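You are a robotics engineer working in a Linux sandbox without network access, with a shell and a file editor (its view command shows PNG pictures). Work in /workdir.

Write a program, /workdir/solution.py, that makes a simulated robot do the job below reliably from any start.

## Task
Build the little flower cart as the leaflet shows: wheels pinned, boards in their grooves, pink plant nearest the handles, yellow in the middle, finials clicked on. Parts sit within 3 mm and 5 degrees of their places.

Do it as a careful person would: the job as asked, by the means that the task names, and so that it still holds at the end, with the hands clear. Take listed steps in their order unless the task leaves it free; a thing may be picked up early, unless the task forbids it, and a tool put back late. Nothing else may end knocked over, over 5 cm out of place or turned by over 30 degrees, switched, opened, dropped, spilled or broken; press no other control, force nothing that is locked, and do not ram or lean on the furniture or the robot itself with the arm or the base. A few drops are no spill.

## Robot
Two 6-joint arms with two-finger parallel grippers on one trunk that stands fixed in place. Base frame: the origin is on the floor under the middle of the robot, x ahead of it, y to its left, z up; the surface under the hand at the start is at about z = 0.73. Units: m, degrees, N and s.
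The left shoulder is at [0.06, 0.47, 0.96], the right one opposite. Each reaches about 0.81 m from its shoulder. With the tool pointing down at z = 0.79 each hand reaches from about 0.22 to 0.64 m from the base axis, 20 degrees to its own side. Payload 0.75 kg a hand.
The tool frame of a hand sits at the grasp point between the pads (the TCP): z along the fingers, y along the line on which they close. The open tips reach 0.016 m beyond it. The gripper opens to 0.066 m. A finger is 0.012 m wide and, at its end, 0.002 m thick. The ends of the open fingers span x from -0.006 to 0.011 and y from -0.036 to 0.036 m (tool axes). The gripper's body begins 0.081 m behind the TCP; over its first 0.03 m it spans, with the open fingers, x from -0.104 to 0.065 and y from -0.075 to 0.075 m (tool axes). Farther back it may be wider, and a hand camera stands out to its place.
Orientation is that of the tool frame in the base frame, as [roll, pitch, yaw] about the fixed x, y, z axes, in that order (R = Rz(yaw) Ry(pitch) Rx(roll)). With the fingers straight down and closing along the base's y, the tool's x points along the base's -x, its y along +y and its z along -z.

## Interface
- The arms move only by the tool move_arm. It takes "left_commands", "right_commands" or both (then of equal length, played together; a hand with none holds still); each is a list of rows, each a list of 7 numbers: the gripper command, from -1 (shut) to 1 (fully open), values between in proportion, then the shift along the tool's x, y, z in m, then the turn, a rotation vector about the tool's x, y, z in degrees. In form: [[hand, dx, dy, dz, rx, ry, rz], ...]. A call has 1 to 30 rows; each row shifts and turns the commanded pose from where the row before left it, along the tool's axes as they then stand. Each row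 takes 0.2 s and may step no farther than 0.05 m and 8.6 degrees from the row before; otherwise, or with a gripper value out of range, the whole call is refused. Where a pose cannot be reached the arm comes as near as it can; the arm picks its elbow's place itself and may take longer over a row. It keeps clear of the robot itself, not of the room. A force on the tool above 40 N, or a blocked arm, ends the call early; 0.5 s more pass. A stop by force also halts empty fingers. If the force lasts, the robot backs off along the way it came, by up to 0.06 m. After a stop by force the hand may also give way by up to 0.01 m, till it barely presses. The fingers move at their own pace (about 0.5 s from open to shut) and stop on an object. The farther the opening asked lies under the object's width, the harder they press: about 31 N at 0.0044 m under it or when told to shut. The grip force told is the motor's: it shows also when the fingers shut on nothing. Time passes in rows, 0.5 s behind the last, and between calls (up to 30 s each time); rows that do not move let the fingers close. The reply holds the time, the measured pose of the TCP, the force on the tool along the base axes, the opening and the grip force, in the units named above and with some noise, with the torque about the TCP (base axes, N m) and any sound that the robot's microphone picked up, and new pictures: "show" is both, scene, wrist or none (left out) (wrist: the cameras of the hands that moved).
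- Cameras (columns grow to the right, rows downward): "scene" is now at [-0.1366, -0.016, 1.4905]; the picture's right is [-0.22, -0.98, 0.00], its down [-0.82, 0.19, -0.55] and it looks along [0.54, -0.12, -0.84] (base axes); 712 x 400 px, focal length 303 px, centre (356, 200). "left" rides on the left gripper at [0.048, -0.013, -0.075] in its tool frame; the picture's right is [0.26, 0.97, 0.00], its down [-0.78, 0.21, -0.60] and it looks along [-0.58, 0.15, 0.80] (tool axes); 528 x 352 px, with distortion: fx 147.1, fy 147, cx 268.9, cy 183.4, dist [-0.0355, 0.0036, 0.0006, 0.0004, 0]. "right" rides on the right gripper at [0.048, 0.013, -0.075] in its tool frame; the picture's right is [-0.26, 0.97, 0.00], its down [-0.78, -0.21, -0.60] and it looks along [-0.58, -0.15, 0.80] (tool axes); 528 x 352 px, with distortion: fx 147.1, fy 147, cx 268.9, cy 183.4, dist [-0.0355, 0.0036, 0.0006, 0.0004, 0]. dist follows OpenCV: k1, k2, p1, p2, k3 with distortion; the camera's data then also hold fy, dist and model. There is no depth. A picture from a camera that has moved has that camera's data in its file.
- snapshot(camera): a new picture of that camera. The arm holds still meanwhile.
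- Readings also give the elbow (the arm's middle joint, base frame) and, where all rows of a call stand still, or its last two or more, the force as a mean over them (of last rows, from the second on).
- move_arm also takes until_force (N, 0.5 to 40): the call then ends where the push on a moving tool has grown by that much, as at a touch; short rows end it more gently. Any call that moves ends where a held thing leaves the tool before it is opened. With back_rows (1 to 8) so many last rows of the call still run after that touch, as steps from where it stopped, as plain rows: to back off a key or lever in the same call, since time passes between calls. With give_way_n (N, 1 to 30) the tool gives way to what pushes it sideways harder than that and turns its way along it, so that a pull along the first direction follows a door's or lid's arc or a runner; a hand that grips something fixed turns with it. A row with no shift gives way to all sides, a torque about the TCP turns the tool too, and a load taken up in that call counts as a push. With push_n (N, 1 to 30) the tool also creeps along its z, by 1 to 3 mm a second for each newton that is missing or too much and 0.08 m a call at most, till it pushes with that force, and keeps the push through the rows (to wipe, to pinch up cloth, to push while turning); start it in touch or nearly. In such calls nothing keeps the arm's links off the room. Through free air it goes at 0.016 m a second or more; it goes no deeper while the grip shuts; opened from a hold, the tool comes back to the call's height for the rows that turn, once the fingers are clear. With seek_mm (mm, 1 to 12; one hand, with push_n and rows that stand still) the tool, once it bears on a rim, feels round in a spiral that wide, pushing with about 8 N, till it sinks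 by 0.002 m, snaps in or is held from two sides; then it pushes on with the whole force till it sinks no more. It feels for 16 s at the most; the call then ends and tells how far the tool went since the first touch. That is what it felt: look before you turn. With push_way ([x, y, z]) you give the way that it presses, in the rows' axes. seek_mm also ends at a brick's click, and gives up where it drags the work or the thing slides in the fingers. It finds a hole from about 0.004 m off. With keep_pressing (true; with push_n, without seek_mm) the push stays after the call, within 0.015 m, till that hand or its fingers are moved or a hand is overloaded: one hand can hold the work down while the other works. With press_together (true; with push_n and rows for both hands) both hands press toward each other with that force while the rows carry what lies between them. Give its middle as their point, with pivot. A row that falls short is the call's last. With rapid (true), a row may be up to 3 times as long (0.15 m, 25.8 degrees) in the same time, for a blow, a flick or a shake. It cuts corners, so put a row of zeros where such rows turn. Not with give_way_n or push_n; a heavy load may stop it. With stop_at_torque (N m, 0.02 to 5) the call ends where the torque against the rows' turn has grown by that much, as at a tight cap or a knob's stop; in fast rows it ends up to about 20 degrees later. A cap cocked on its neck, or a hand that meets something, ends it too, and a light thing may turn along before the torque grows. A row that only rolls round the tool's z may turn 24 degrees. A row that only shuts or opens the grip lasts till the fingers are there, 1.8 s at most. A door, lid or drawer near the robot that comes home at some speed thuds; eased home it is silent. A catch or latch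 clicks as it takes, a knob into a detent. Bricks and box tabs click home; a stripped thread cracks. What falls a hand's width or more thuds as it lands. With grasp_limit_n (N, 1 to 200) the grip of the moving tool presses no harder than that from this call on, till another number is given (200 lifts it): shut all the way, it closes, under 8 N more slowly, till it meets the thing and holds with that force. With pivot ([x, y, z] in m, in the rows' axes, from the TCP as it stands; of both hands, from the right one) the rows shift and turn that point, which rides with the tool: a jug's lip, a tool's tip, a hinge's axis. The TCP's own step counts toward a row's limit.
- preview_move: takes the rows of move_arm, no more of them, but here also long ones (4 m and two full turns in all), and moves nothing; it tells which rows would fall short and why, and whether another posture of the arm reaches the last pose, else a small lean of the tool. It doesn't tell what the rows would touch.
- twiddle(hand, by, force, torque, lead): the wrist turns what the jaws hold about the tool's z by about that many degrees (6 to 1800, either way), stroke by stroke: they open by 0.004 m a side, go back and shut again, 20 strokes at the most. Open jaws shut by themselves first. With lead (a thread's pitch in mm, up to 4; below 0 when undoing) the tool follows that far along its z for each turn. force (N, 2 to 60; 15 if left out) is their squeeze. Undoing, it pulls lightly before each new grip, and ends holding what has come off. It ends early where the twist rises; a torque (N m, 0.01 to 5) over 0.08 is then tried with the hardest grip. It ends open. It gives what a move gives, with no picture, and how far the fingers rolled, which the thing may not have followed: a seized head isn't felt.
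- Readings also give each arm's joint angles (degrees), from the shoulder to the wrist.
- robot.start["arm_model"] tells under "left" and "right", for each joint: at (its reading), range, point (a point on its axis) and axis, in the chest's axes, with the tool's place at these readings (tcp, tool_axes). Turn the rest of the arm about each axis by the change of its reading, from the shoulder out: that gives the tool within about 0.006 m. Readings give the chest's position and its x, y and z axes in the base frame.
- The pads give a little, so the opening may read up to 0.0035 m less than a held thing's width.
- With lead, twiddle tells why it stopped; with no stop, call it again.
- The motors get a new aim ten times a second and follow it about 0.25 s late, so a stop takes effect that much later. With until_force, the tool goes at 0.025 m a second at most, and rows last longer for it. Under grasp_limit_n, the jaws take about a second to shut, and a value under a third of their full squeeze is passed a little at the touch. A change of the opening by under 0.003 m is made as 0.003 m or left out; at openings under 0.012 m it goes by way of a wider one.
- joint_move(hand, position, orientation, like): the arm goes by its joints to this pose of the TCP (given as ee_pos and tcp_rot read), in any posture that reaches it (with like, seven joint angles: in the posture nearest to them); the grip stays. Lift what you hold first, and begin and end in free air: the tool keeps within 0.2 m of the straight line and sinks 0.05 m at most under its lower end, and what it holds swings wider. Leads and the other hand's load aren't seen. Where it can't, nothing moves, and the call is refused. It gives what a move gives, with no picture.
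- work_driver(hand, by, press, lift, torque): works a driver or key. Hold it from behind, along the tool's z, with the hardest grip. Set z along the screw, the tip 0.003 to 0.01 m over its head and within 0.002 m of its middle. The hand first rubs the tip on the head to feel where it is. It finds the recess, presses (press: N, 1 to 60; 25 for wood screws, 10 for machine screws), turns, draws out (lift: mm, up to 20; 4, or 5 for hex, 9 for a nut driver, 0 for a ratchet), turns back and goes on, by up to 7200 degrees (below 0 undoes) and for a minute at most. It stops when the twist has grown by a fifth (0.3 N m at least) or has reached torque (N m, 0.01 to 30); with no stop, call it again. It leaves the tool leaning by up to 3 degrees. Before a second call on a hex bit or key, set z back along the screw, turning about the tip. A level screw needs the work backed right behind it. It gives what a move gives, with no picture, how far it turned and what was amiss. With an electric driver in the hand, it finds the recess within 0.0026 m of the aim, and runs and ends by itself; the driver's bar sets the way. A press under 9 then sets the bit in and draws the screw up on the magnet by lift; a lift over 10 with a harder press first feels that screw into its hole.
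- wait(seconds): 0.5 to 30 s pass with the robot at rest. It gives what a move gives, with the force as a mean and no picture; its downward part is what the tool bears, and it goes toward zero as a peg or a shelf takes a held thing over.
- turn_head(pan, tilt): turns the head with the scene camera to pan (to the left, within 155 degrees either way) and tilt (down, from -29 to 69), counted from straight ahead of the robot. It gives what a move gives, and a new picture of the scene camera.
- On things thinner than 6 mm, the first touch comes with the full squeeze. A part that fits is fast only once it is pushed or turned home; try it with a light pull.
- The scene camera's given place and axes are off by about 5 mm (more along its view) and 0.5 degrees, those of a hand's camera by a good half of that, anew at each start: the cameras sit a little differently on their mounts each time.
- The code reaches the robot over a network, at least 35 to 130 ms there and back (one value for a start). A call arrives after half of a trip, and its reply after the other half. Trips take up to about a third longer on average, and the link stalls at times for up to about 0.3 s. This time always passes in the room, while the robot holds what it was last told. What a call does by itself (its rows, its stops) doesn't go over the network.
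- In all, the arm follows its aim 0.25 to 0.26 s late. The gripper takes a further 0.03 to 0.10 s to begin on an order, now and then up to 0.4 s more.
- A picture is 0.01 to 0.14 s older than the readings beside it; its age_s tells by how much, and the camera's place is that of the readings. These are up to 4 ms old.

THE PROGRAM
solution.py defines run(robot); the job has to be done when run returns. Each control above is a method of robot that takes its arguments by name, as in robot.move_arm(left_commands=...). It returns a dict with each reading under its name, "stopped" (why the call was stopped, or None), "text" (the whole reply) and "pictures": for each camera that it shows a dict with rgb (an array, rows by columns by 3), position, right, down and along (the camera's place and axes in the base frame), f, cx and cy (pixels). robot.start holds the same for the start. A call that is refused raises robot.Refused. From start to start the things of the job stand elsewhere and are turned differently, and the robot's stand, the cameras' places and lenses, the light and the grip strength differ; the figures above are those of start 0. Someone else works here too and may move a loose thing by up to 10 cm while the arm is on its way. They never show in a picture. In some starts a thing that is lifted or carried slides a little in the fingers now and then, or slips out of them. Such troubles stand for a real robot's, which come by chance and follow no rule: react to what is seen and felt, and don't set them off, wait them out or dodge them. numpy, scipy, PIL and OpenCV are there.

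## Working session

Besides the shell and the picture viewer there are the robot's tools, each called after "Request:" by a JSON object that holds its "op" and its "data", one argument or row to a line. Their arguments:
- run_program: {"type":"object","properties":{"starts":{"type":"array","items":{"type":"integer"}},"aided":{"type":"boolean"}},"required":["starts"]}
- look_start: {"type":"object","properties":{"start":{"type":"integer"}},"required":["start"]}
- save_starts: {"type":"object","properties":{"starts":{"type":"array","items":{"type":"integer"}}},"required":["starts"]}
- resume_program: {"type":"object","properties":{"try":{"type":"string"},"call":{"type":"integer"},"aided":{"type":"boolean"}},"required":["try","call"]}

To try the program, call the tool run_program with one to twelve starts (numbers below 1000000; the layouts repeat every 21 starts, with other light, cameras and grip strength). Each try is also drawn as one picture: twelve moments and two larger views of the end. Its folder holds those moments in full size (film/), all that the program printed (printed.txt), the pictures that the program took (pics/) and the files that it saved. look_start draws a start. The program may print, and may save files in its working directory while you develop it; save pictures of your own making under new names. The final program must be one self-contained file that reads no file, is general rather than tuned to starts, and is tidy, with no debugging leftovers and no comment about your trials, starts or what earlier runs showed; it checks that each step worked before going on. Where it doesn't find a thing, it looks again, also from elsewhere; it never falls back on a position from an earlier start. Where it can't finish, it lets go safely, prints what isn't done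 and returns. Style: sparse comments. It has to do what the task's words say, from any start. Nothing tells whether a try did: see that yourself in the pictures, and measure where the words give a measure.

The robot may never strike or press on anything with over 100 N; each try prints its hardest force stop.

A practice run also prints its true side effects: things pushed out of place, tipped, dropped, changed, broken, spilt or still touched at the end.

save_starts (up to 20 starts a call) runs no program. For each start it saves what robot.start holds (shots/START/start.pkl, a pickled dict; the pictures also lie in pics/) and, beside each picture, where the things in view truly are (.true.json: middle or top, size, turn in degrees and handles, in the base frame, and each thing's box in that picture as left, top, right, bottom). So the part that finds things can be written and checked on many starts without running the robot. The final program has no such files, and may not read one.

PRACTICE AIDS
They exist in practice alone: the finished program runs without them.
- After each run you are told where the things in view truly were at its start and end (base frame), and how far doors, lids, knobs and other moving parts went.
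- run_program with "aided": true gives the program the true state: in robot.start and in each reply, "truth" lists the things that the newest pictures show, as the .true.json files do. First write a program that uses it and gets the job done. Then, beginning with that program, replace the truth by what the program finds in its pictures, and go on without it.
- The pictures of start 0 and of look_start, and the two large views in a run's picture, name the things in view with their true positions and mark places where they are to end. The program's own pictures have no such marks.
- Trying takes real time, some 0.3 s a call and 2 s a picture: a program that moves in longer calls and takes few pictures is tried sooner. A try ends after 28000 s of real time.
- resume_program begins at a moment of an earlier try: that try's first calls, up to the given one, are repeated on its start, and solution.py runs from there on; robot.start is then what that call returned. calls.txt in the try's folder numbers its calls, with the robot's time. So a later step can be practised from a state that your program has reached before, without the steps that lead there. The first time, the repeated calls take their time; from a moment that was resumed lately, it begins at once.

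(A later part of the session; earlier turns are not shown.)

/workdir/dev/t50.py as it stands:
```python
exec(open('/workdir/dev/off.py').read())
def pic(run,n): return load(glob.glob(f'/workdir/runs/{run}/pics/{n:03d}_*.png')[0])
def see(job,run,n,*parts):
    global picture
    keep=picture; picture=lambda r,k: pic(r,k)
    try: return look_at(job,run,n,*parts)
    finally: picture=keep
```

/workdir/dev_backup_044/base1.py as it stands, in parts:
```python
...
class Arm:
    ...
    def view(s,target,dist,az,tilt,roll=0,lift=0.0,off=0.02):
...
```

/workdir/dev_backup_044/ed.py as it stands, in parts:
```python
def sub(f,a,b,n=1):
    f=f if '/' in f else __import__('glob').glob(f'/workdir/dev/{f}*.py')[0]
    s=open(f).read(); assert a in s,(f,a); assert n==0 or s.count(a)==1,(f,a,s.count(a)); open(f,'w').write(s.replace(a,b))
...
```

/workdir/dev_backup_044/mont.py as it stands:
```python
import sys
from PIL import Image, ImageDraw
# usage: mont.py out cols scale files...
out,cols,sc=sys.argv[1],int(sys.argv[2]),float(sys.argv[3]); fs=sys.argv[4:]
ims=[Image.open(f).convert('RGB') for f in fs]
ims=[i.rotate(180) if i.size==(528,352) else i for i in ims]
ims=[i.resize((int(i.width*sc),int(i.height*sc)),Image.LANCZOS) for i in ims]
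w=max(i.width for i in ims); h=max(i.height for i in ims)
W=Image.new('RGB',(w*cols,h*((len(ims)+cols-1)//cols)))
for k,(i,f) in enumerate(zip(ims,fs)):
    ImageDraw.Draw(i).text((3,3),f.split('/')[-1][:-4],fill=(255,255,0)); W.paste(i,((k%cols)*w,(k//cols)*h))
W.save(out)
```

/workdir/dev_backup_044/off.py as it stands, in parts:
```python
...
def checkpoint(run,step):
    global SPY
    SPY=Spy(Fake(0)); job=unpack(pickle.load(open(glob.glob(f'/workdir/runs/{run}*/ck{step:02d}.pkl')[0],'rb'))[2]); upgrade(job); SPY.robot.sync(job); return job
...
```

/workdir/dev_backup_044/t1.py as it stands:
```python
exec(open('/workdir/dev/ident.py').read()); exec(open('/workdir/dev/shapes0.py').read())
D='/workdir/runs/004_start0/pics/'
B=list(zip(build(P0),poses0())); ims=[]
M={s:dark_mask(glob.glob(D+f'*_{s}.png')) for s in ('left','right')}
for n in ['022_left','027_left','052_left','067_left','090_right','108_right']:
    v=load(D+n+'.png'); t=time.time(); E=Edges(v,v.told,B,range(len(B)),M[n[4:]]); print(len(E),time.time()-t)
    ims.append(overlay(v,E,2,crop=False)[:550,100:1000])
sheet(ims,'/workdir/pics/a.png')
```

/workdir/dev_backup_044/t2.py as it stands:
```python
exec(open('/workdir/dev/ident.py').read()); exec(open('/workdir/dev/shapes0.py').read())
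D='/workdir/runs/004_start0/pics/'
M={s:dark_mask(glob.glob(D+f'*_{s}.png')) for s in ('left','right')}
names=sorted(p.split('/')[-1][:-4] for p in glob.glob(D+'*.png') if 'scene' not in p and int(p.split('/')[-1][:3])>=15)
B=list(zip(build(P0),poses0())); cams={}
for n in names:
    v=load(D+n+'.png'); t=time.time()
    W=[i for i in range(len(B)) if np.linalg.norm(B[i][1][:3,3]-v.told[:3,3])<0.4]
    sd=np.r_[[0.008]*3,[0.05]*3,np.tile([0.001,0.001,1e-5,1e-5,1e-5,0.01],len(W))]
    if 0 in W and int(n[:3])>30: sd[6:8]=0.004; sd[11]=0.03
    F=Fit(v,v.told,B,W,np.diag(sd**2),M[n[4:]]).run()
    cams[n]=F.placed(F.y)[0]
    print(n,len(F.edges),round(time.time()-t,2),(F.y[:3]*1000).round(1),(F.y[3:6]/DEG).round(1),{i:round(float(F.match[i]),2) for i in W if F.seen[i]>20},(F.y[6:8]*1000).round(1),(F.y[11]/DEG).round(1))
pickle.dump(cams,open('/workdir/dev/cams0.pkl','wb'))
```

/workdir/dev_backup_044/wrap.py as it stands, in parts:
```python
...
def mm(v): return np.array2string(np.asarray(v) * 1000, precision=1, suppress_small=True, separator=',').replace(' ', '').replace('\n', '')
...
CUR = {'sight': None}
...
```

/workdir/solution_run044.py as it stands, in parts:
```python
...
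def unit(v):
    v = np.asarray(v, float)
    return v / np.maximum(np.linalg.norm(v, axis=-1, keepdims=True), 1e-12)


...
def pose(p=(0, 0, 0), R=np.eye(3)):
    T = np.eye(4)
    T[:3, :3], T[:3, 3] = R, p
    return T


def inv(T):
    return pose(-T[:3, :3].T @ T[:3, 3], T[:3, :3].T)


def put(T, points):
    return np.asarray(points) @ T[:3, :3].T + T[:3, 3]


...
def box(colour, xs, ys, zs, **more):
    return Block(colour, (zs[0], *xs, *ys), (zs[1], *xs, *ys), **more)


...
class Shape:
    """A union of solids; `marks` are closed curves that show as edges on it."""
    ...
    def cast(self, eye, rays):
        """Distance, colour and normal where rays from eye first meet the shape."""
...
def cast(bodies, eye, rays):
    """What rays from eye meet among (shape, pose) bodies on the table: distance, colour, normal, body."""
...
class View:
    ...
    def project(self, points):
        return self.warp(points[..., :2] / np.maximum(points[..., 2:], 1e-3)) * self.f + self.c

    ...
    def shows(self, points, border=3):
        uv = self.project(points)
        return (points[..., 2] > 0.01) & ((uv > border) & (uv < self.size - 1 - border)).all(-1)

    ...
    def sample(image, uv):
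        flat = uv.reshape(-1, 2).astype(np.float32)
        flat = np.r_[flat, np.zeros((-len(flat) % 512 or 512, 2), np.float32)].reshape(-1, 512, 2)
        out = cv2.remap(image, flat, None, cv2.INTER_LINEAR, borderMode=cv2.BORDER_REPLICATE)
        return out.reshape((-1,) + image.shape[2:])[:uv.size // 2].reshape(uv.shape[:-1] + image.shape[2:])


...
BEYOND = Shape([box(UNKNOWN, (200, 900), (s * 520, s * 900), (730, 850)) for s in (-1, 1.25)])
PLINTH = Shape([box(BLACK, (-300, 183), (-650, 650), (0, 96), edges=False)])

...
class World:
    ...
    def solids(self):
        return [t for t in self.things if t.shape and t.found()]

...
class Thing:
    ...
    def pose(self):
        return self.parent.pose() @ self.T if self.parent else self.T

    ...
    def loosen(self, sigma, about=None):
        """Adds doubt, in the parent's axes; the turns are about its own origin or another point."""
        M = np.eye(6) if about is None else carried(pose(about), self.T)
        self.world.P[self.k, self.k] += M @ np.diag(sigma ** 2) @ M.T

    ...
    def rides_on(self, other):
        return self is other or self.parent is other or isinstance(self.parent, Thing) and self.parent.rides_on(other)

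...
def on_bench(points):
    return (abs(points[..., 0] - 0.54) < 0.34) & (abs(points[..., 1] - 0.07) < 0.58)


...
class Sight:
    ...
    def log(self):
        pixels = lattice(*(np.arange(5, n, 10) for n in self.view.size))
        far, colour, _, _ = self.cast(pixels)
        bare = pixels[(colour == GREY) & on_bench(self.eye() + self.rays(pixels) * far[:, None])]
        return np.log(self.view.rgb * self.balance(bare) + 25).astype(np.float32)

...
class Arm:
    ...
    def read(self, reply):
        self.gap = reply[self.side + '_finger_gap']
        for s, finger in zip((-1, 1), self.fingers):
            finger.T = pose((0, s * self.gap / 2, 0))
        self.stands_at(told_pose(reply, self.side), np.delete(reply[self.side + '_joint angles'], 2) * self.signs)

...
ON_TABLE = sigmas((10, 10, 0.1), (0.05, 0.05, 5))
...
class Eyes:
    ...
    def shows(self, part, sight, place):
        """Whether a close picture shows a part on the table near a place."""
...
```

```bash
cd /workdir; cat /tmp/t1.py; ls /tmp/*.py; cat dev/mont.py; cat dev/ed.py; cat dev/ov.py; ls runs | tail -20
```

```text
exec(open('/workdir/dev/t50.py').read())
job=checkpoint('045_start108',3)
print(show(job.cart.pose()))
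wheels=[p for p in job.parts if p.name=='wheel']; w=[p for p in wheels if p.parent is not job.cart][0]
w.lose(); w.awry=True
job.cart.loosen(ON_TABLE); job.racks[0].loosen(ON_TABLE)
for p in job.loose():
    if p.found() and 'plant' in p.name: p.lose()
s=see(job,'044_start108',532); job.glance(); flush()
for n in (528,546,555,560,564):
    s=see(job,'044_start108',n)
    print([(round(q,2),mm(m)) for q,m,_ in job.places(w,s)])
    job.find(w,s); flush()
    if w.found():
        src=job.source(w); mv=cheapest(job.arms,[(0,[(src,src)])]); print('take',mv and (mv[0].arm.side,mv[0].cost))
    w.lose()
/tmp/a.py
/tmp/b.py
/tmp/b1.py
/tmp/b2.py
/tmp/c.py
/tmp/d.py
/tmp/e.py
/tmp/e1.py
/tmp/e2.py
/tmp/e3.py
/tmp/e4.py
/tmp/e5.py
/tmp/e6.py
/tmp/e7.py
/tmp/exp.py
/tmp/h.py
/tmp/hook.py
/tmp/mem.py
/tmp/near.py
/tmp/p2.py
/tmp/p3.py
/tmp/p4.py
/tmp/pl.py
/tmp/q1.py
/tmp/scn.py
/tmp/sv.py
/tmp/t.py
/tmp/t1.py
/tmp/t2.py
/tmp/t3.py
/tmp/t4.py
/tmp/t5.py
/tmp/t6.py
/tmp/t7.py
/tmp/t8.py
/tmp/tidy.py
/tmp/tr.py
/tmp/v1.py
/tmp/v2.py
/tmp/v3.py
/tmp/v63.py
/tmp/x.py
/tmp/z.py
"""mont.py RUN n... [cols=] [scale=] -> pics/a.png from the program's own pictures"""
import sys,glob,os
from PIL import Image, ImageDraw
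o=dict(a.split('=') for a in sys.argv[2:] if '=' in a); d=glob.glob('/workdir/runs/%s*'%sys.argv[1])[0]; ims=[]
for n in [a for a in sys.argv[2:] if '=' not in a]:
    f=glob.glob(d+'/pics/%03d_*.png'%int(n))[0]; im=Image.open(f).convert('RGB')
    if 'scene' not in f: im=im.rotate(180)
    else: im=im.crop((92,24,620,376))
    s=float(o.get('scale',1)); im=im.resize((int(im.width*s),int(im.height*s)),Image.BICUBIC); ImageDraw.Draw(im).text((4,4),os.path.basename(f),fill=(255,255,0)); ims.append(im)
c=int(o.get('cols',3)); w,h=max(i.width for i in ims),max(i.height for i in ims); S=Image.new('RGB',(w*min(c,len(ims)),h*((len(ims)+c-1)//c)))
for k,i in enumerate(ims): S.paste(i,(k%c*w,k//c*h))
S.save('/workdir/pics/a.png')
def sub(f,a,b,n=1):
    f=f if '/' in f else __import__('glob').glob(f'/workdir/dev/{f}*.py')[0]
    s=open(f).read(); assert a in s,(f,a); assert n==0 or s.count(a)==1,(f,a,s.count(a)); open(f,'w').write(s.replace(a,b))
def cut(f,a,b,new):
    """replace from the start of a up to (not including) b"""
    f=f if '/' in f else __import__('glob').glob(f'/workdir/dev/{f}*.py')[0]
    s=open(f).read(); assert s.count(a)==1,(f,a,s.count(a)); i=s.index(a); j=s.index(b,i+1) if b else len(s); open(f,'w').write(s[:i]+new+s[j:])
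"""ov.py RUN n1 n2 ... [crop=x0,y0,x1,y1] [scale=s] [raw=1] -> pics/a.png"""
import sys,glob,numpy as np
from PIL import Image, ImageDraw
o=dict(a.split('=') for a in sys.argv[2:] if '=' in a); d=glob.glob('/workdir/runs/%s*'%sys.argv[1])[0]; ims=[]
for n in [a for a in sys.argv[2:] if '=' not in a]:
    if 'raw' in o:
        f=glob.glob(d+'/pics/%03d_*.png'%int(n))[0]; im=Image.open(f).convert('RGB'); im=im.resize((im.width*2,im.height*2),Image.BICUBIC)
        if 'scene' not in f: im=im.rotate(180)
    else: im=Image.open(d+'/o%04d.jpg'%int(n))
    if 'crop' in o: im=im.crop(tuple(map(int,o['crop'].split(','))))
    s=float(o.get('scale',1)); im=im.resize((int(im.width*s),int(im.height*s)),Image.BICUBIC); ImageDraw.Draw(im).text((4,4),n,fill=(255,255,0)); ims.append(im)
c=int(o.get('cols',2)); w,h=max(i.width for i in ims),max(i.height for i in ims); S=Image.new('RGB',(w*min(c,len(ims)),h*((len(ims)+c-1)//c)))
for k,i in enumerate(ims): S.paste(i,(k%c*w,k//c*h))
S.save('/workdir/pics/a.png')
043_start75
043_start78
043_start82
043_start85
043_start90
044_start100
044_start101
044_start102
044_start103
044_start104
044_start105
044_start106
044_start107
044_start108
044_start109
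044_start110
044_start99
045_start105
045_start108
045_start109
```

View /workdir/pics/a.png

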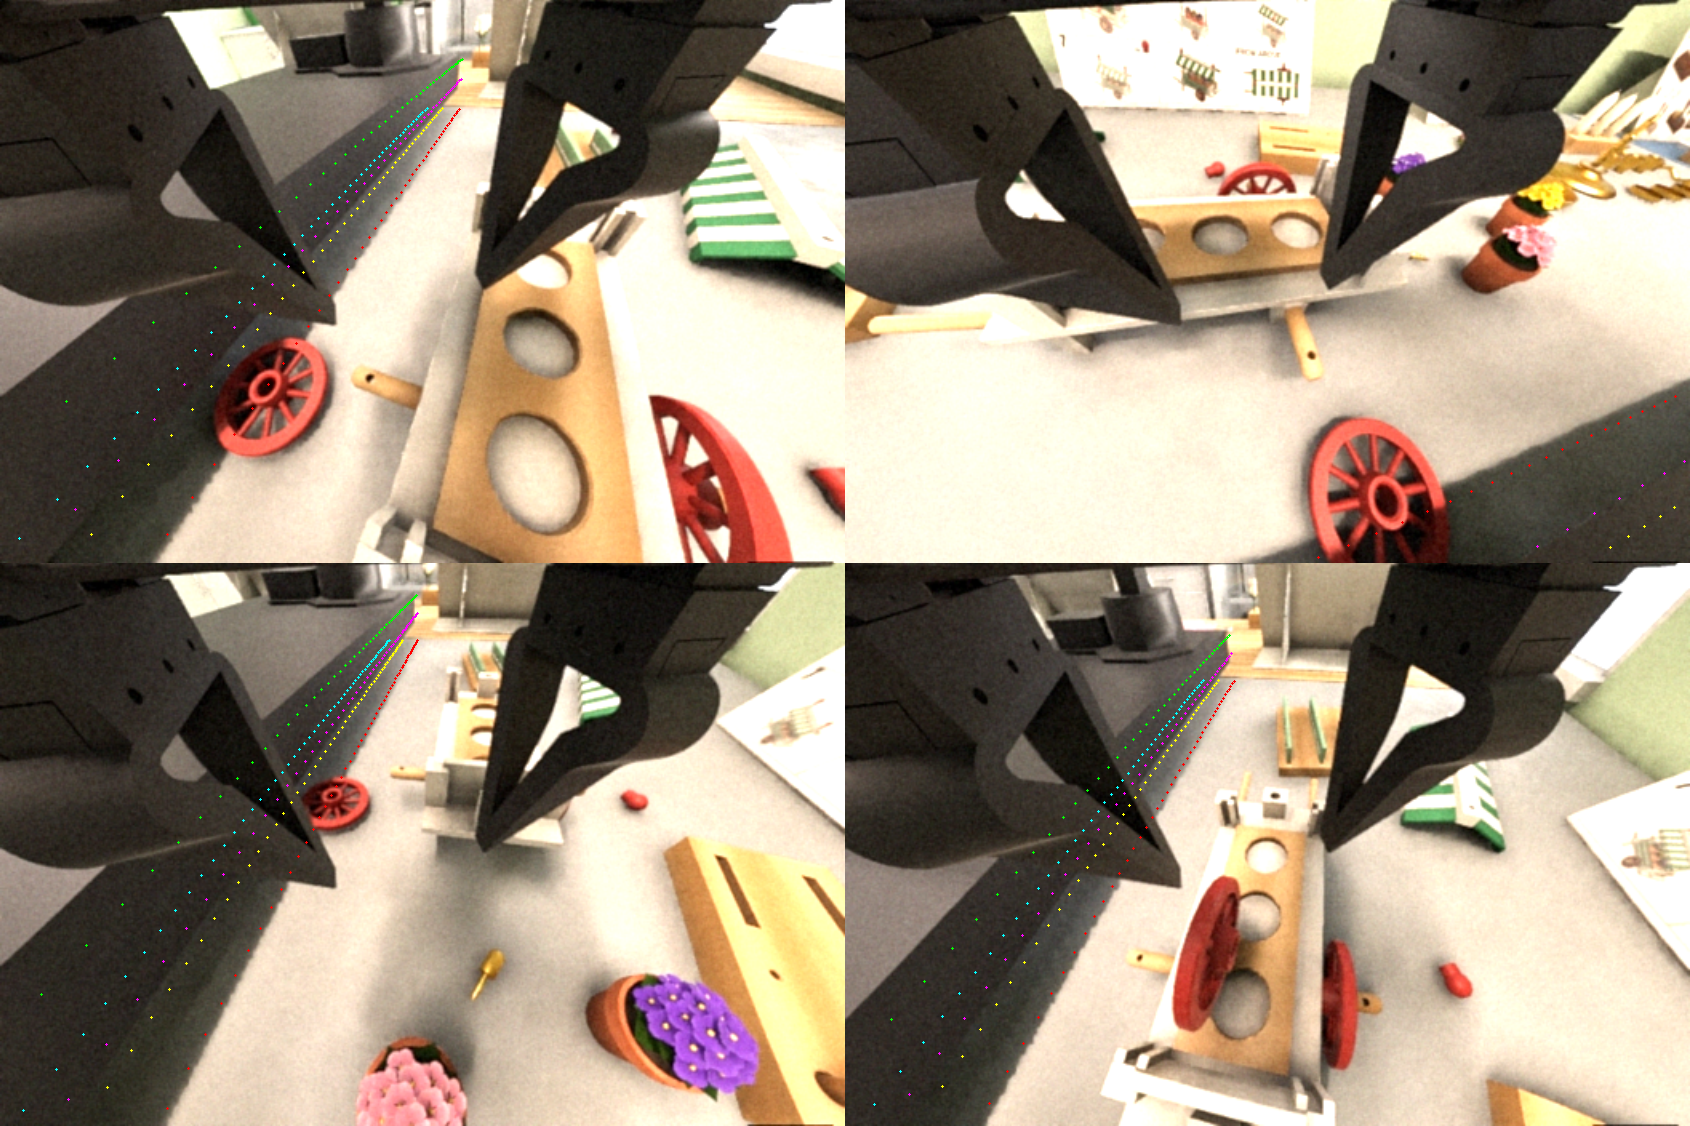

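```bash
cd /workdir; cat /tmp/t8.py; echo ------; cat /tmp/pl.py; ls -lt /tmp/*.py | head -5
```

```text
exec(open('/workdir/dev/why.py').read().split("if __name__")[0])
for s in (8,10):
    job=from_truth(s); p=job.canopy; job.cart.T=pose((0.35,0,TABLE),rz(-90))
    site=Site(p,p.pose(),DRAGGED,True); limits(job,site)
    m=cheapest(job.arms,[(0,[(site,site)])]); print(m and (m[0].cost,m[0].g,m[0].grasp.skew,put(m[0].grasp.held,PAD)))
    print([mm(g[:2,3]-p.T[:2,3]) for g in job.tugs(p,(0.02,0.04,0.06,0.08))], show(job.racks[1].T))
------
import glob,re,sys
rows=[]
for f in sorted(glob.glob('/workdir/runs/03[0-9]_*/log.txt')):
    cur=None
    for l in open(f):
        m=re.search(r'TAKE (.*) (left|right) cost \S+ g(\d+) .* tilt (\d+) (\d+)',l)
        if m: cur=[m[1],m[2][0],int(m[3]),[],0,0] if sys.argv[1] in m[1] else None
        if cur is None: continue
        if 'doubt' in l: cur[3].append(float(l.split()[-1]))
        if 'touch' in l: cur[4]+=1
        if 'watch' in l: cur[5]=l.split()[3]
        if 'RELEASED' in l: rows.append((cur[0][:6],cur[1],cur[2],cur[3][0],cur[4],cur[5])); cur=None
import itertools
for k,g in itertools.groupby(sorted(rows),key=lambda r:r[:3]): print(k,' '.join('%.2f/%d%s'%(r[3],r[4],'w' if r[5]=='2' else '') for r in g))
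-rw-r--r-- 1 agent agent  701 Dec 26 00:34 /tmp/t2.py
-rw-r--r-- 1 agent agent  709 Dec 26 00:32 /tmp/t1.py
-rw-r--r-- 1 agent agent  540 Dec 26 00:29 /tmp/z.py
-rw-r--r-- 1 agent agent 1355 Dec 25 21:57 /tmp/e5.py
-rw-r--r-- 1 agent agent 3759 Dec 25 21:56 /tmp/e4.py
```

```bash
cd /workdir; cat /tmp/t2.py; cat dev/wrap.py | head -120; grep -n "class View" -A45 dev/25_edges.py
```

```text
exec(open('/workdir/dev/t50.py').read())
job=checkpoint('045_start108',3)
job.cart.loosen(ON_TABLE)
ims=[]
for n in (546,555,564,519):
    s=see(job,'044_start108',n); CUR['sight']=None
    im=cv2.resize((s.view.rgb*1.8).clip(0,255).astype(np.uint8),None,fx=1.6,fy=1.6); cam=s.camera.pose()
    for x,z,col in ((0.183,0.73,(255,0,0)),(0.183,0.826,(0,255,0)),(0.14,0.73,(255,255,0)),(0.1,0.73,(0,255,255)),(0.183,0.79,(255,0,255))):
        p=put(inv(cam),np.c_[np.full(60,x),np.linspace(-0.4,0.6,60),np.full(60,z)]); p=p[s.view.shows(p)]
        for u in s.view.project(p): cv2.circle(im,tuple(int(v) for v in (u+0.5)*1.6),1,col,-1)
    ims.append(im[::-1,::-1])
sheet(ims,'/workdir/pics/a.png',1750)

# ======================================================================== development only
import pickle, time, os, sys, traceback, glob
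from PIL import Image
import warnings; warnings.simplefilter('ignore')
class Spy:
    Refused = Exception
    def __init__(s, robot, n=0): s.robot, s.n, s.start, s.t, s.Refused, s.truth = robot, n, robot.start, 0, robot.Refused, {}
    def __getattr__(s, name):
        if name.startswith('__'): raise AttributeError(name)
        def call(**k):
            r = getattr(s.robot, name)(**k); s.n += 1; s.t = r.get('time', s.t)
            if name == 'snapshot' and r.get('truth'): spot(r['truth'])
            if r.get('stopped'): note('STOP', r['stopped'])
            snd = [l for l in r.get('text', '').split('\n') if 'sound' in l.lower() or 'heard' in l.lower() or 'microphone' in l.lower()]
            if snd: note('SOUND', snd)
            return r
        return call
    def __getstate__(s): return {'n': s.n}
TRUTH = []; KNOWN = {}; JOB = [None]
def spot(truth):
    TRUTH.append((SPY.n, truth))
    for t in truth:
        if 'centre' not in t: continue
        c = np.array(t['centre']); old = KNOWN.setdefault(t['name'], [])
        if any(np.linalg.norm(c - o) < 0.006 for o in old): continue
        held = JOB[0] and any(a.load and np.linalg.norm(a.load.middle() - c) < 0.03 for a in JOB[0].arms)
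        placed = JOB[0] and any(p.found() and np.linalg.norm(p.middle() - c) < 0.015 for p in JOB[0].parts + JOB[0].racks)
        if old and not held and not placed: note('TRUTH', t['name'], mm(c), t.get('yaw'))
        old.append(c)
SPY = None; T0 = time.process_time()
def note(*a): print('#%d %.0fs' % (SPY.n, SPY.t), *a, file=LOGF, flush=True)
def show(T): return '[%.1f %.1f %.1f | %.1f %.1f %.1f]' % (*T[:3, 3] * 1000, *Rotation.from_matrix(T[:3, :3]).as_euler('xyz', degrees=True))
def mm(v): return np.array2string(np.asarray(v) * 1000, precision=1, suppress_small=True, separator=',').replace(' ', '').replace('\n', '')
def traced(cls, name, after):
    f = getattr(cls, name)
    @functools.wraps(f)
    def g(self, *a, **k):
        r = f(self, *a, **k); after(r, self, *a, **k); return r
    setattr(cls, name, g)
def before(cls, name, pre):
    f = getattr(cls, name)
    @functools.wraps(f)
    def g(self, *a, **k):
        pre(self, *a, **k); return f(self, *a, **k)
    setattr(cls, name, g)
CUR = {'sight': None}
def angle(a, b): return np.arccos(np.clip(unit(a) @ unit(b), -1, 1)) / DEG
before(Arm, 'read', lambda a, r: setattr(a, 'reply', r))
def flush():
    s = CUR['sight']; CUR['sight'] = None
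    if s is None: return
    print('  @%d %s:' % (s.n, s.camera.name), ' '.join(s.lines), file=LOGF, flush=True)
    sc = 2; im = cv2.resize(s.view.rgb.clip(0, 255).astype(np.uint8), None, fx=sc, fy=sc, interpolation=cv2.INTER_CUBIC)
    for uv, nn, res in s.Es:
        for k, (p, n) in enumerate(zip(uv, nn)):
            t = np.array([n[1], -n[0]]) * 0.5; a = ((p + 0.5 - t) * sc - 0.5) * 16; b = ((p + 0.5 + t) * sc - 0.5) * 16
            col = (0, 255, 255) if res is None else ((0, 255, 0) if abs(res[k]) < 0.5 else (255, 255, 0) if abs(res[k]) < 1.0 else (255, 0, 255))
            cv2.line(im, tuple(int(x) for x in a), tuple(int(x) for x in b), col, 1, cv2.LINE_AA, 4)
    Image.fromarray(im[::-1, ::-1] if s.camera.name != 'scene' else im).save('o%04d.jpg' % s.n, quality=88)
def new_sight(r, self, arm=None):
    flush(); r.n, r.lines, r.Es = SPY.n, [], []; CUR['sight'] = r
    if SAVE_STATES: pickle.dump(pack(self), open('s%04d.pkl' % SPY.n, 'wb'))
FITS = []
traced(Fit, 'run', lambda r, f, *a: FITS.append(f))
before(Sight, 'fit', lambda s, *a, **k: FITS.clear())
def on_fit(found, s, *things, doubting=()):
    if not FITS or not hasattr(s, 'lines'): return
    f = FITS[-1]
    if len(FITS) > 1:
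        took = f.good.any() and f.match > FITS[0].match + 0.05 + 2 / FITS[0].seen and f.score > 1.15 * FITS[0].score + 2
        s.lines.append('{%s %.2f>%.2f}' % ('BOLD' if took else 'no', FITS[0].match, f.match)); f = f if took else FITS[0]
    if things[0].name == 'finger': s.lines.append('f%.2f' % f.match)
    else:
        for k, t in enumerate(things):
            s.lines.append('%s%s %.2f/%.0f~%.1f' % ('' if f.good[k] else '!', t.name.replace(' rack', 'R').split()[0][:6], f.matches[k], f.edges.seen[k], 1000 * np.linalg.norm(f.y[6 * k + 6:6 * k + 9] - (carried(f.cam, f.bodies[f.wanted[k]][1]) @ f.y[:6])[:3])))
        s.lines.append(';')
    if f.seen > 2:
        uv = f.pixels(f.y)[0]
        for k in range(len(things)):
            m = f.edges.owner == k; s.Es.append((uv[m], f.edges.normal[m], np.where(f.like > 0.04, f.miss, 9)[m] if f.good[k] else None))
traced(Eyes, 'sight', new_sight); traced(Sight, 'fit', on_fit)
traced(Sight, 'presence', lambda r, s, t: s.lines.append('(%s %.2f)' % (t.name.split()[0][:6], r)) if hasattr(s, 'lines') else 0)
before(Job, 'recover', lambda s: (flush(), note('RECOVER', LASTT[0])))
LASTT = ['']
def _t(s, m): Exception.__init__(s, m); LASTT[0] = m
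Trouble.__init__ = _t
before(Eyes, 'choose', lambda *a: FITS.clear())
traced(Eyes, 'choose', lambda r, s, p, sight, rivals: sight.lines.append('<%s %s>' % (p.name.split()[0][:6], np.round([f.score for f in FITS], 1).tolist())) if len(FITS) > 1 and hasattr(sight, 'lines') else 0)
traced(Eyes, 'find', lambda r, s, part, *a, **k: note('find', part.name, r and show(part.pose())))
before(Job, 'grip', lambda s, m: (flush(), note('TAKE', m.part.name, m.arm.side, 'cost %.1f g%d skew %d' % (m.cost, m.g, m.grasp.skew), show(m.part.pose()), 'tilt %.0f %.0f' % tuple(angle(x.stops(m.g, t)[0][:3, 2], -EZ) for x, t in zip((m.source, m.target), m.picks)))))
traced(Arm, 'jaws', lambda r, a, gap, **k: note('gap %.1f' % (a.gap * 1000)) if gap == 0 else 0)
traced(Arm, 'glide', lambda r, a, T, *x, **k: note('glide', a.side[0], 'miss', mm(a.miss(T, PAD)), 'F', np.round(a.reply[a.side + '_ft_force']).astype(int).tolist()) if VERBOSE else 0)
traced(Fitting, 'measure', lambda r, s, t=False: (flush(), note('touch' if t else 'measure', mm(s.shifts - s.out * s.slot.depth), 'doubt %.2f' % (s.doubt() * 1000) if not t else '')))
traced(Fitting, 'release', lambda r, s: (flush(), note('RELEASED', s.slot.name, mm(s.shifts), show(s.part.T))))
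traced(Fitting, 'watch', lambda r, s: note('watch', len(s.cameras), '%.0f' % (1000 * np.linalg.norm(s.cameras[-1].camera.pose()[:3, 3] - s.part.middle()))))
traced(Arm, 'press', lambda r, a, q, n: note('press', a.side[0], n, mm(a.miss(a.tool(q), PAD)), a.reply[a.side + '_ft_force'], mm(a.gap)))
before(Part, 'level', lambda s: note('tipped', show(s.T)) if angle(s.T[:3, 2], EZ) > 0.7 else 0)
class Pack(pickle.Pickler):
    def persistent_id(s, o): return NAMES.get(id(o))
class Unpack(pickle.Unpickler):
    def persistent_load(s, k): return SHARED[k] if k != 'robot' else SPY
SHARED = {k: v for k, v in list(globals().items()) if isinstance(v, (Shape, type)) and getattr(v, '__module__', __name__) == Shape.__module__}
SHARED.update({'F%d' % i: v for i, v in enumerate(FINGERS)}); SHARED.update({'P' + k: v for k, v in PLANTS.items()}); SHARED.update({'K' + k: v for k, v in KINDS.items()})
SHARED.update({'G%s%d' % (k, i): g for k, v in KINDS.items() for i, g in enumerate(v.grasps)})
NAMES = {id(v): k for k, v in SHARED.items()}
def pack(job):
    import io
    def enc(o):
        if id(o) in NAMES: return ('@', NAMES[id(o)])
        if o is SPY: return ('@', 'robot')
        if isinstance(o, View): return ('@', 'view', o.f, o.c, o.dist, o.size)
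        if isinstance(o, Kind): return ('@', 'none')
        if isinstance(o, Shape): return ('@', 'box', o.low / MM, o.high / MM)
        if type(o).__name__ in SHARED and not isinstance(o, type):
            if id(o) not in objs:
                objs[id(o)] = None; objs[id(o)] = (type(o).__name__, {k: enc(v) for k, v in vars(o).items() if k not in ('reply',)})
            return ('@', 'obj', id(o))
        if isinstance(o, list): return [enc(x) for x in o]
        if isinstance(o, dict): return {k: enc(v) for k, v in o.items()}
```

```bash
cd /workdir; cat > /tmp/t2.py <<'E'
exec(open('/workdir/dev/t50.py').read())
job=checkpoint('045_start108',3)
job.cart.loosen(ON_TABLE)
xs=np.arange(0.05,0.22,0.001); zs=np.arange(0.70,0.87,0.001)
ims=[];tot=0
for n in (546,555,564,519,528,560):
    s=see(job,'044_start108',n); CUR['sight']=None; cam=s.camera.pose()
    g=np.log(s.view.rgb.mean(2)+3).astype(np.float32)
    X,Z=np.meshgrid(xs,zs); acc=[]
    bodies=[(t.shape,t.pose()) for t in job.world.solids() if t.rides_on(s.camera.parent)]
    for y in np.linspace(-0.35,0.35,40):
        P=np.c_[X.ravel(),np.full(X.size,y),Z.ravel()]; p=put(inv(cam),P); ok=s.view.shows(p)
        v=np.full(X.size,np.nan)
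        if ok.any():
            hit=cast(bodies,cam[:3,3],unit(P[ok]-cam[:3,3]))[3]>=0
            w=s.view.sample(g,s.view.project(p[ok])); w[hit]=np.nan; v[ok]=w
        acc.append(v.reshape(X.shape))
    acc=np.array(acc); gx=np.nanmedian(np.gradient(acc,axis=2),0); gz=np.nanmedian(np.gradient(acc,axis=1),0); m=np.nan_to_num(np.hypot(gx,gz))
    m=np.clip(m/0.03,0,1); tot=tot+m; print(n,mm(cam[:3,3]))
    ims.append(m)
out=[]
for m in ims+[tot/4]:
    im=cv2.resize((np.clip(m,0,1)*255).astype(np.uint8)[::-1],None,fx=2.4,fy=2.4); im=np.dstack([im]*3).copy()
    for x in (0.1,0.15,0.2): cv2.line(im,(int((x-0.05)*2400),0),(int((x-0.05)*2400),500),(255,0,0))
    for z in (0.73,0.78,0.83): cv2.line(im,(0,int((0.87-z)*2400)),(500,int((0.87-z)*2400)),(0,255,0))
    out.append(im)
out.append(out[0]*0)
Image.fromarray(np.vstack([np.hstack(out[:4]),np.hstack(out[4:])])).save('/workdir/pics/a.png')
E
python /tmp/t2.py 2>&1 | tail -8
```

```text
546 [313.8,-65.4,909.4]
#555 0s find wheel rack [562.0 -169.3 730.0 | 0.0 0.0 78.8]
555 [239.6,10.7,902.7]
#564 0s find pink plant [318.4 -261.2 730.0 | -0.0 -0.0 -0.0]
564 [317.3,-225.8,920.1]
519 [367.,-55.,965.5]
528 [279.4,25.7,914.4]
560 [260.2,-8.7,918.9]
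```

View /workdir/pics/a.png

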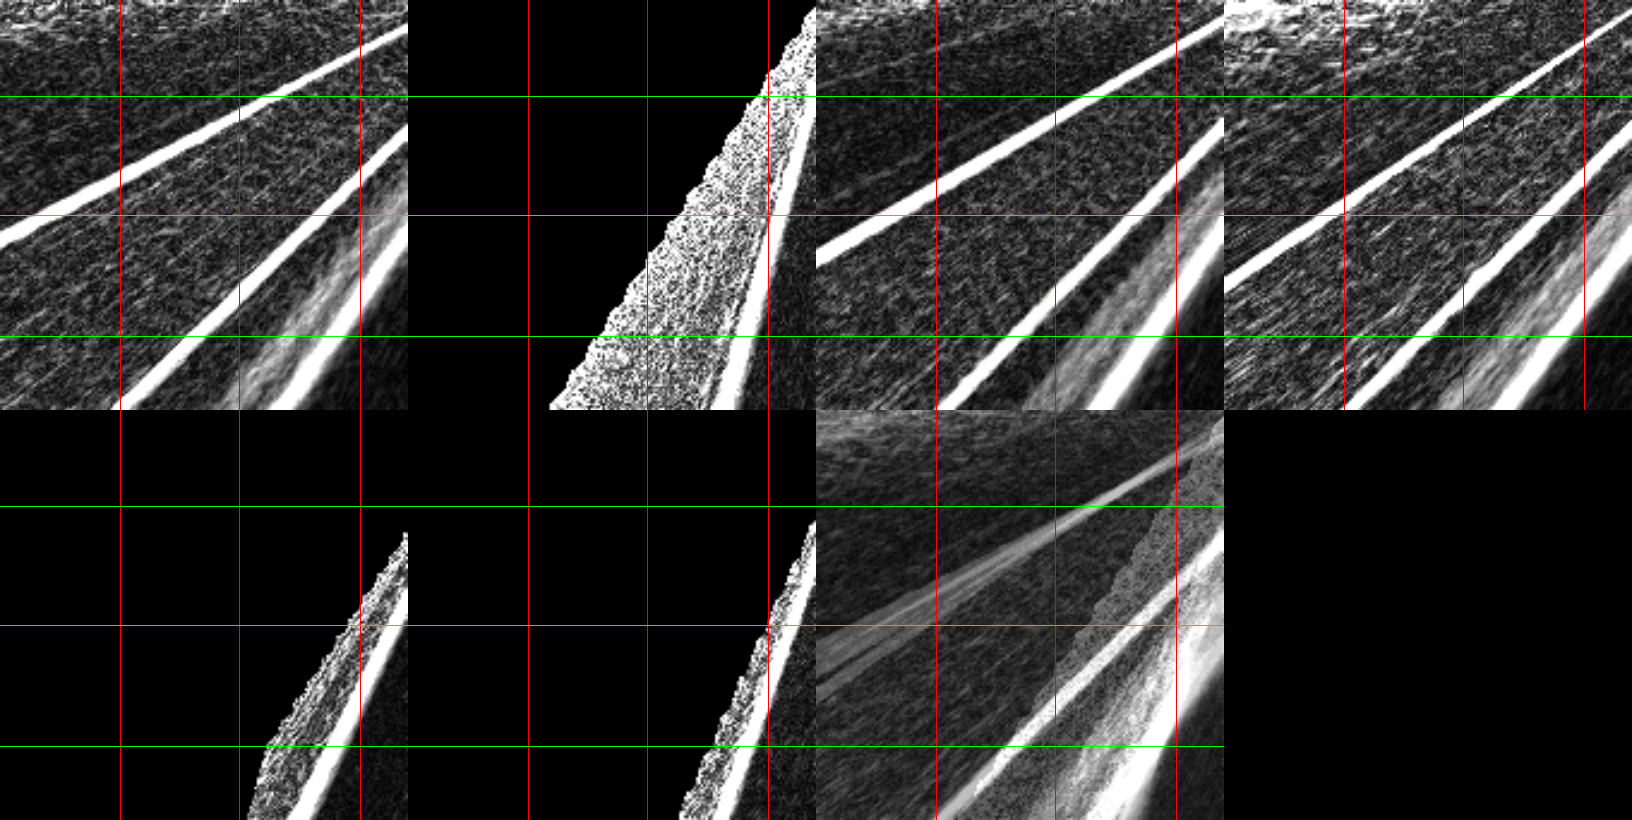

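```bash
cd /workdir; cat > /tmp/ed1.py <<'E'
exec(open('/workdir/dev/ed.py').read())
sub('30',"PLINTH = Shape([box(BLACK, (-300, 183), (-650, 650), (0, 96), edges=False)])","PLINTH = Shape([box(BLACK, (-300, 180), (-650, 650), (40, 106), edges=False)])")
sub('45',"(abs(points[..., 0] - 0.54) < 0.34)","(abs(points[..., 0] - 0.52) < 0.36)")
E
python /tmp/ed1.py; python /tmp/t1.py 2>&1 | tail -30; python dev/mont.py 044_start109 1334 1367 1390 1396 1402 cols=3
```

```text
[348.0 2.5 730.0 | 0.0 -0.0 -89.9]
#532 0s find pink plant [320.8 -262.0 730.0 | -0.0 0.0 -0.0]
#532 0s find yellow plant [383.0 -361.7 730.0 | -0.0 -0.0 0.0]
#532 0s find purple plant [440.4 -217.3 730.0 | 0.0 -0.0 0.0]
#532 0s find wheel [203.7 -52.6 766.9 | 90.0 -0.0 105.8]
  @532 scene: (wheel 0.08) (board 0.57) (canopy 0.56) (chassi 0.45) (finial 0.28) (finial 0.23) (linch 0.26) (linch 0.33) pink 0.86/15~0.3 ; (pink 0.60) yellow 0.83/15~2.1 ; (yellow 0.48) purple 0.90/15~0.7 ; (purple 0.52) wheel 0.64/12~1.5 ; (wheel 0.31)
[(np.float64(0.07), '[221.5,-36.6,766.9]'), (np.float64(0.07), '[216.5,-63.5,766.9]')]
#528 0s find wheel False
  @528 left: f0.89 !wheelR 0.23/65~2.2 boardR 1.00/29~2.3 chassi 0.82/776~6.2 pink 0.82/24~1.8 wheel 0.87/63~6.2 ; <wheel [1.7, 0.9, 1.0]> !wheel 0.12/44~0.0 ; <wheel [1.4, 0.4]> !wheel 0.07/40~0.6 ;
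[(np.float64(0.14), '[198.2,-64.9,741.]'), (np.float64(0.04), '[221.7,-75.8,766.9]'), (np.float64(0.02), '[222.5,-55.8,766.9]')]
#546 0s find wheel [198.6 -64.4 741.0 | -0.0 0.0 -0.0]
  @546 right: f0.40 canopy 0.92/37~0.8 chassi 0.72/209~2.2 wheel 0.71/59~2.1 ; wheel 0.45/178~0.6 ; (wheel 0.50)
take ('right', np.float64(11.969868251319365))
#555 0s find wheel rack [557.0 -165.2 730.0 | 0.0 0.0 73.2]
[(np.float64(0.19), '[198.9,-65.1,741.]'), (np.float64(0.13), '[199.,-34.3,766.9]'), (np.float64(0.11), '[201.8,-56.3,766.9]'), (np.float64(0.07), '[187.3,-66.1,766.9]')]
#555 0s find wheel [198.8 -64.6 741.0 | -0.0 -0.0 2.1]
  @555 right: f0.96 {no 0.65>0.65} !wheelR 0.09/67~1.4 boardR 0.65/7~1.1 chassi 0.70/383~0.5 pink 0.91/38~1.1 yellow 0.84/18~2.2 wheel 0.80/54~0.7 !pole 0.07/8~1.4 ; <wheel [6.1, 4.6]> wheelR 0.50/33~6.4 ; (wheel 0.66) <wheel [23.8, 22.1, 22.1, 6.8]> wheel 0.48/147~0.5 ; (wheel 0.48)
take ('right', np.float64(11.196393080698993))
[(np.float64(0.01), '[209.5,-36.2,766.9]'), (np.float64(0.01), '[215.7,-65.8,766.9]')]
#560 0s find wheel False
  @560 right: f0.96 chassi 0.74/440~0.4 pink 0.69/44~0.5 yellow 0.89/9~0.8 purple 0.69/25~0.8 wheel 0.75/28~0.4 ; <wheel [1.0, 1.7]> !wheel 0.09/49~0.1 ; !wheel 0.10/45~0.5 ;
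[(np.float64(0.3), '[198.5,-65.1,741.]'), (np.float64(0.07), '[209.9,-89.7,766.9]'), (np.float64(0.0), '[221.2,-78.9,766.9]')]
#564 0s find wheel [199.1 -64.7 741.0 | 0.0 0.0 -0.0]
  @564 right: f0.74 wheelR 0.55/112~6.5 chassi 0.82/159~0.6 pink 0.48/30~0.9 purple 0.96/66~1.3 !pole 0.00/24~3.1 ; wheel 0.41/93~0.7 ; (wheel 0.52)
take ('right', np.float64(11.333541789579666))
```

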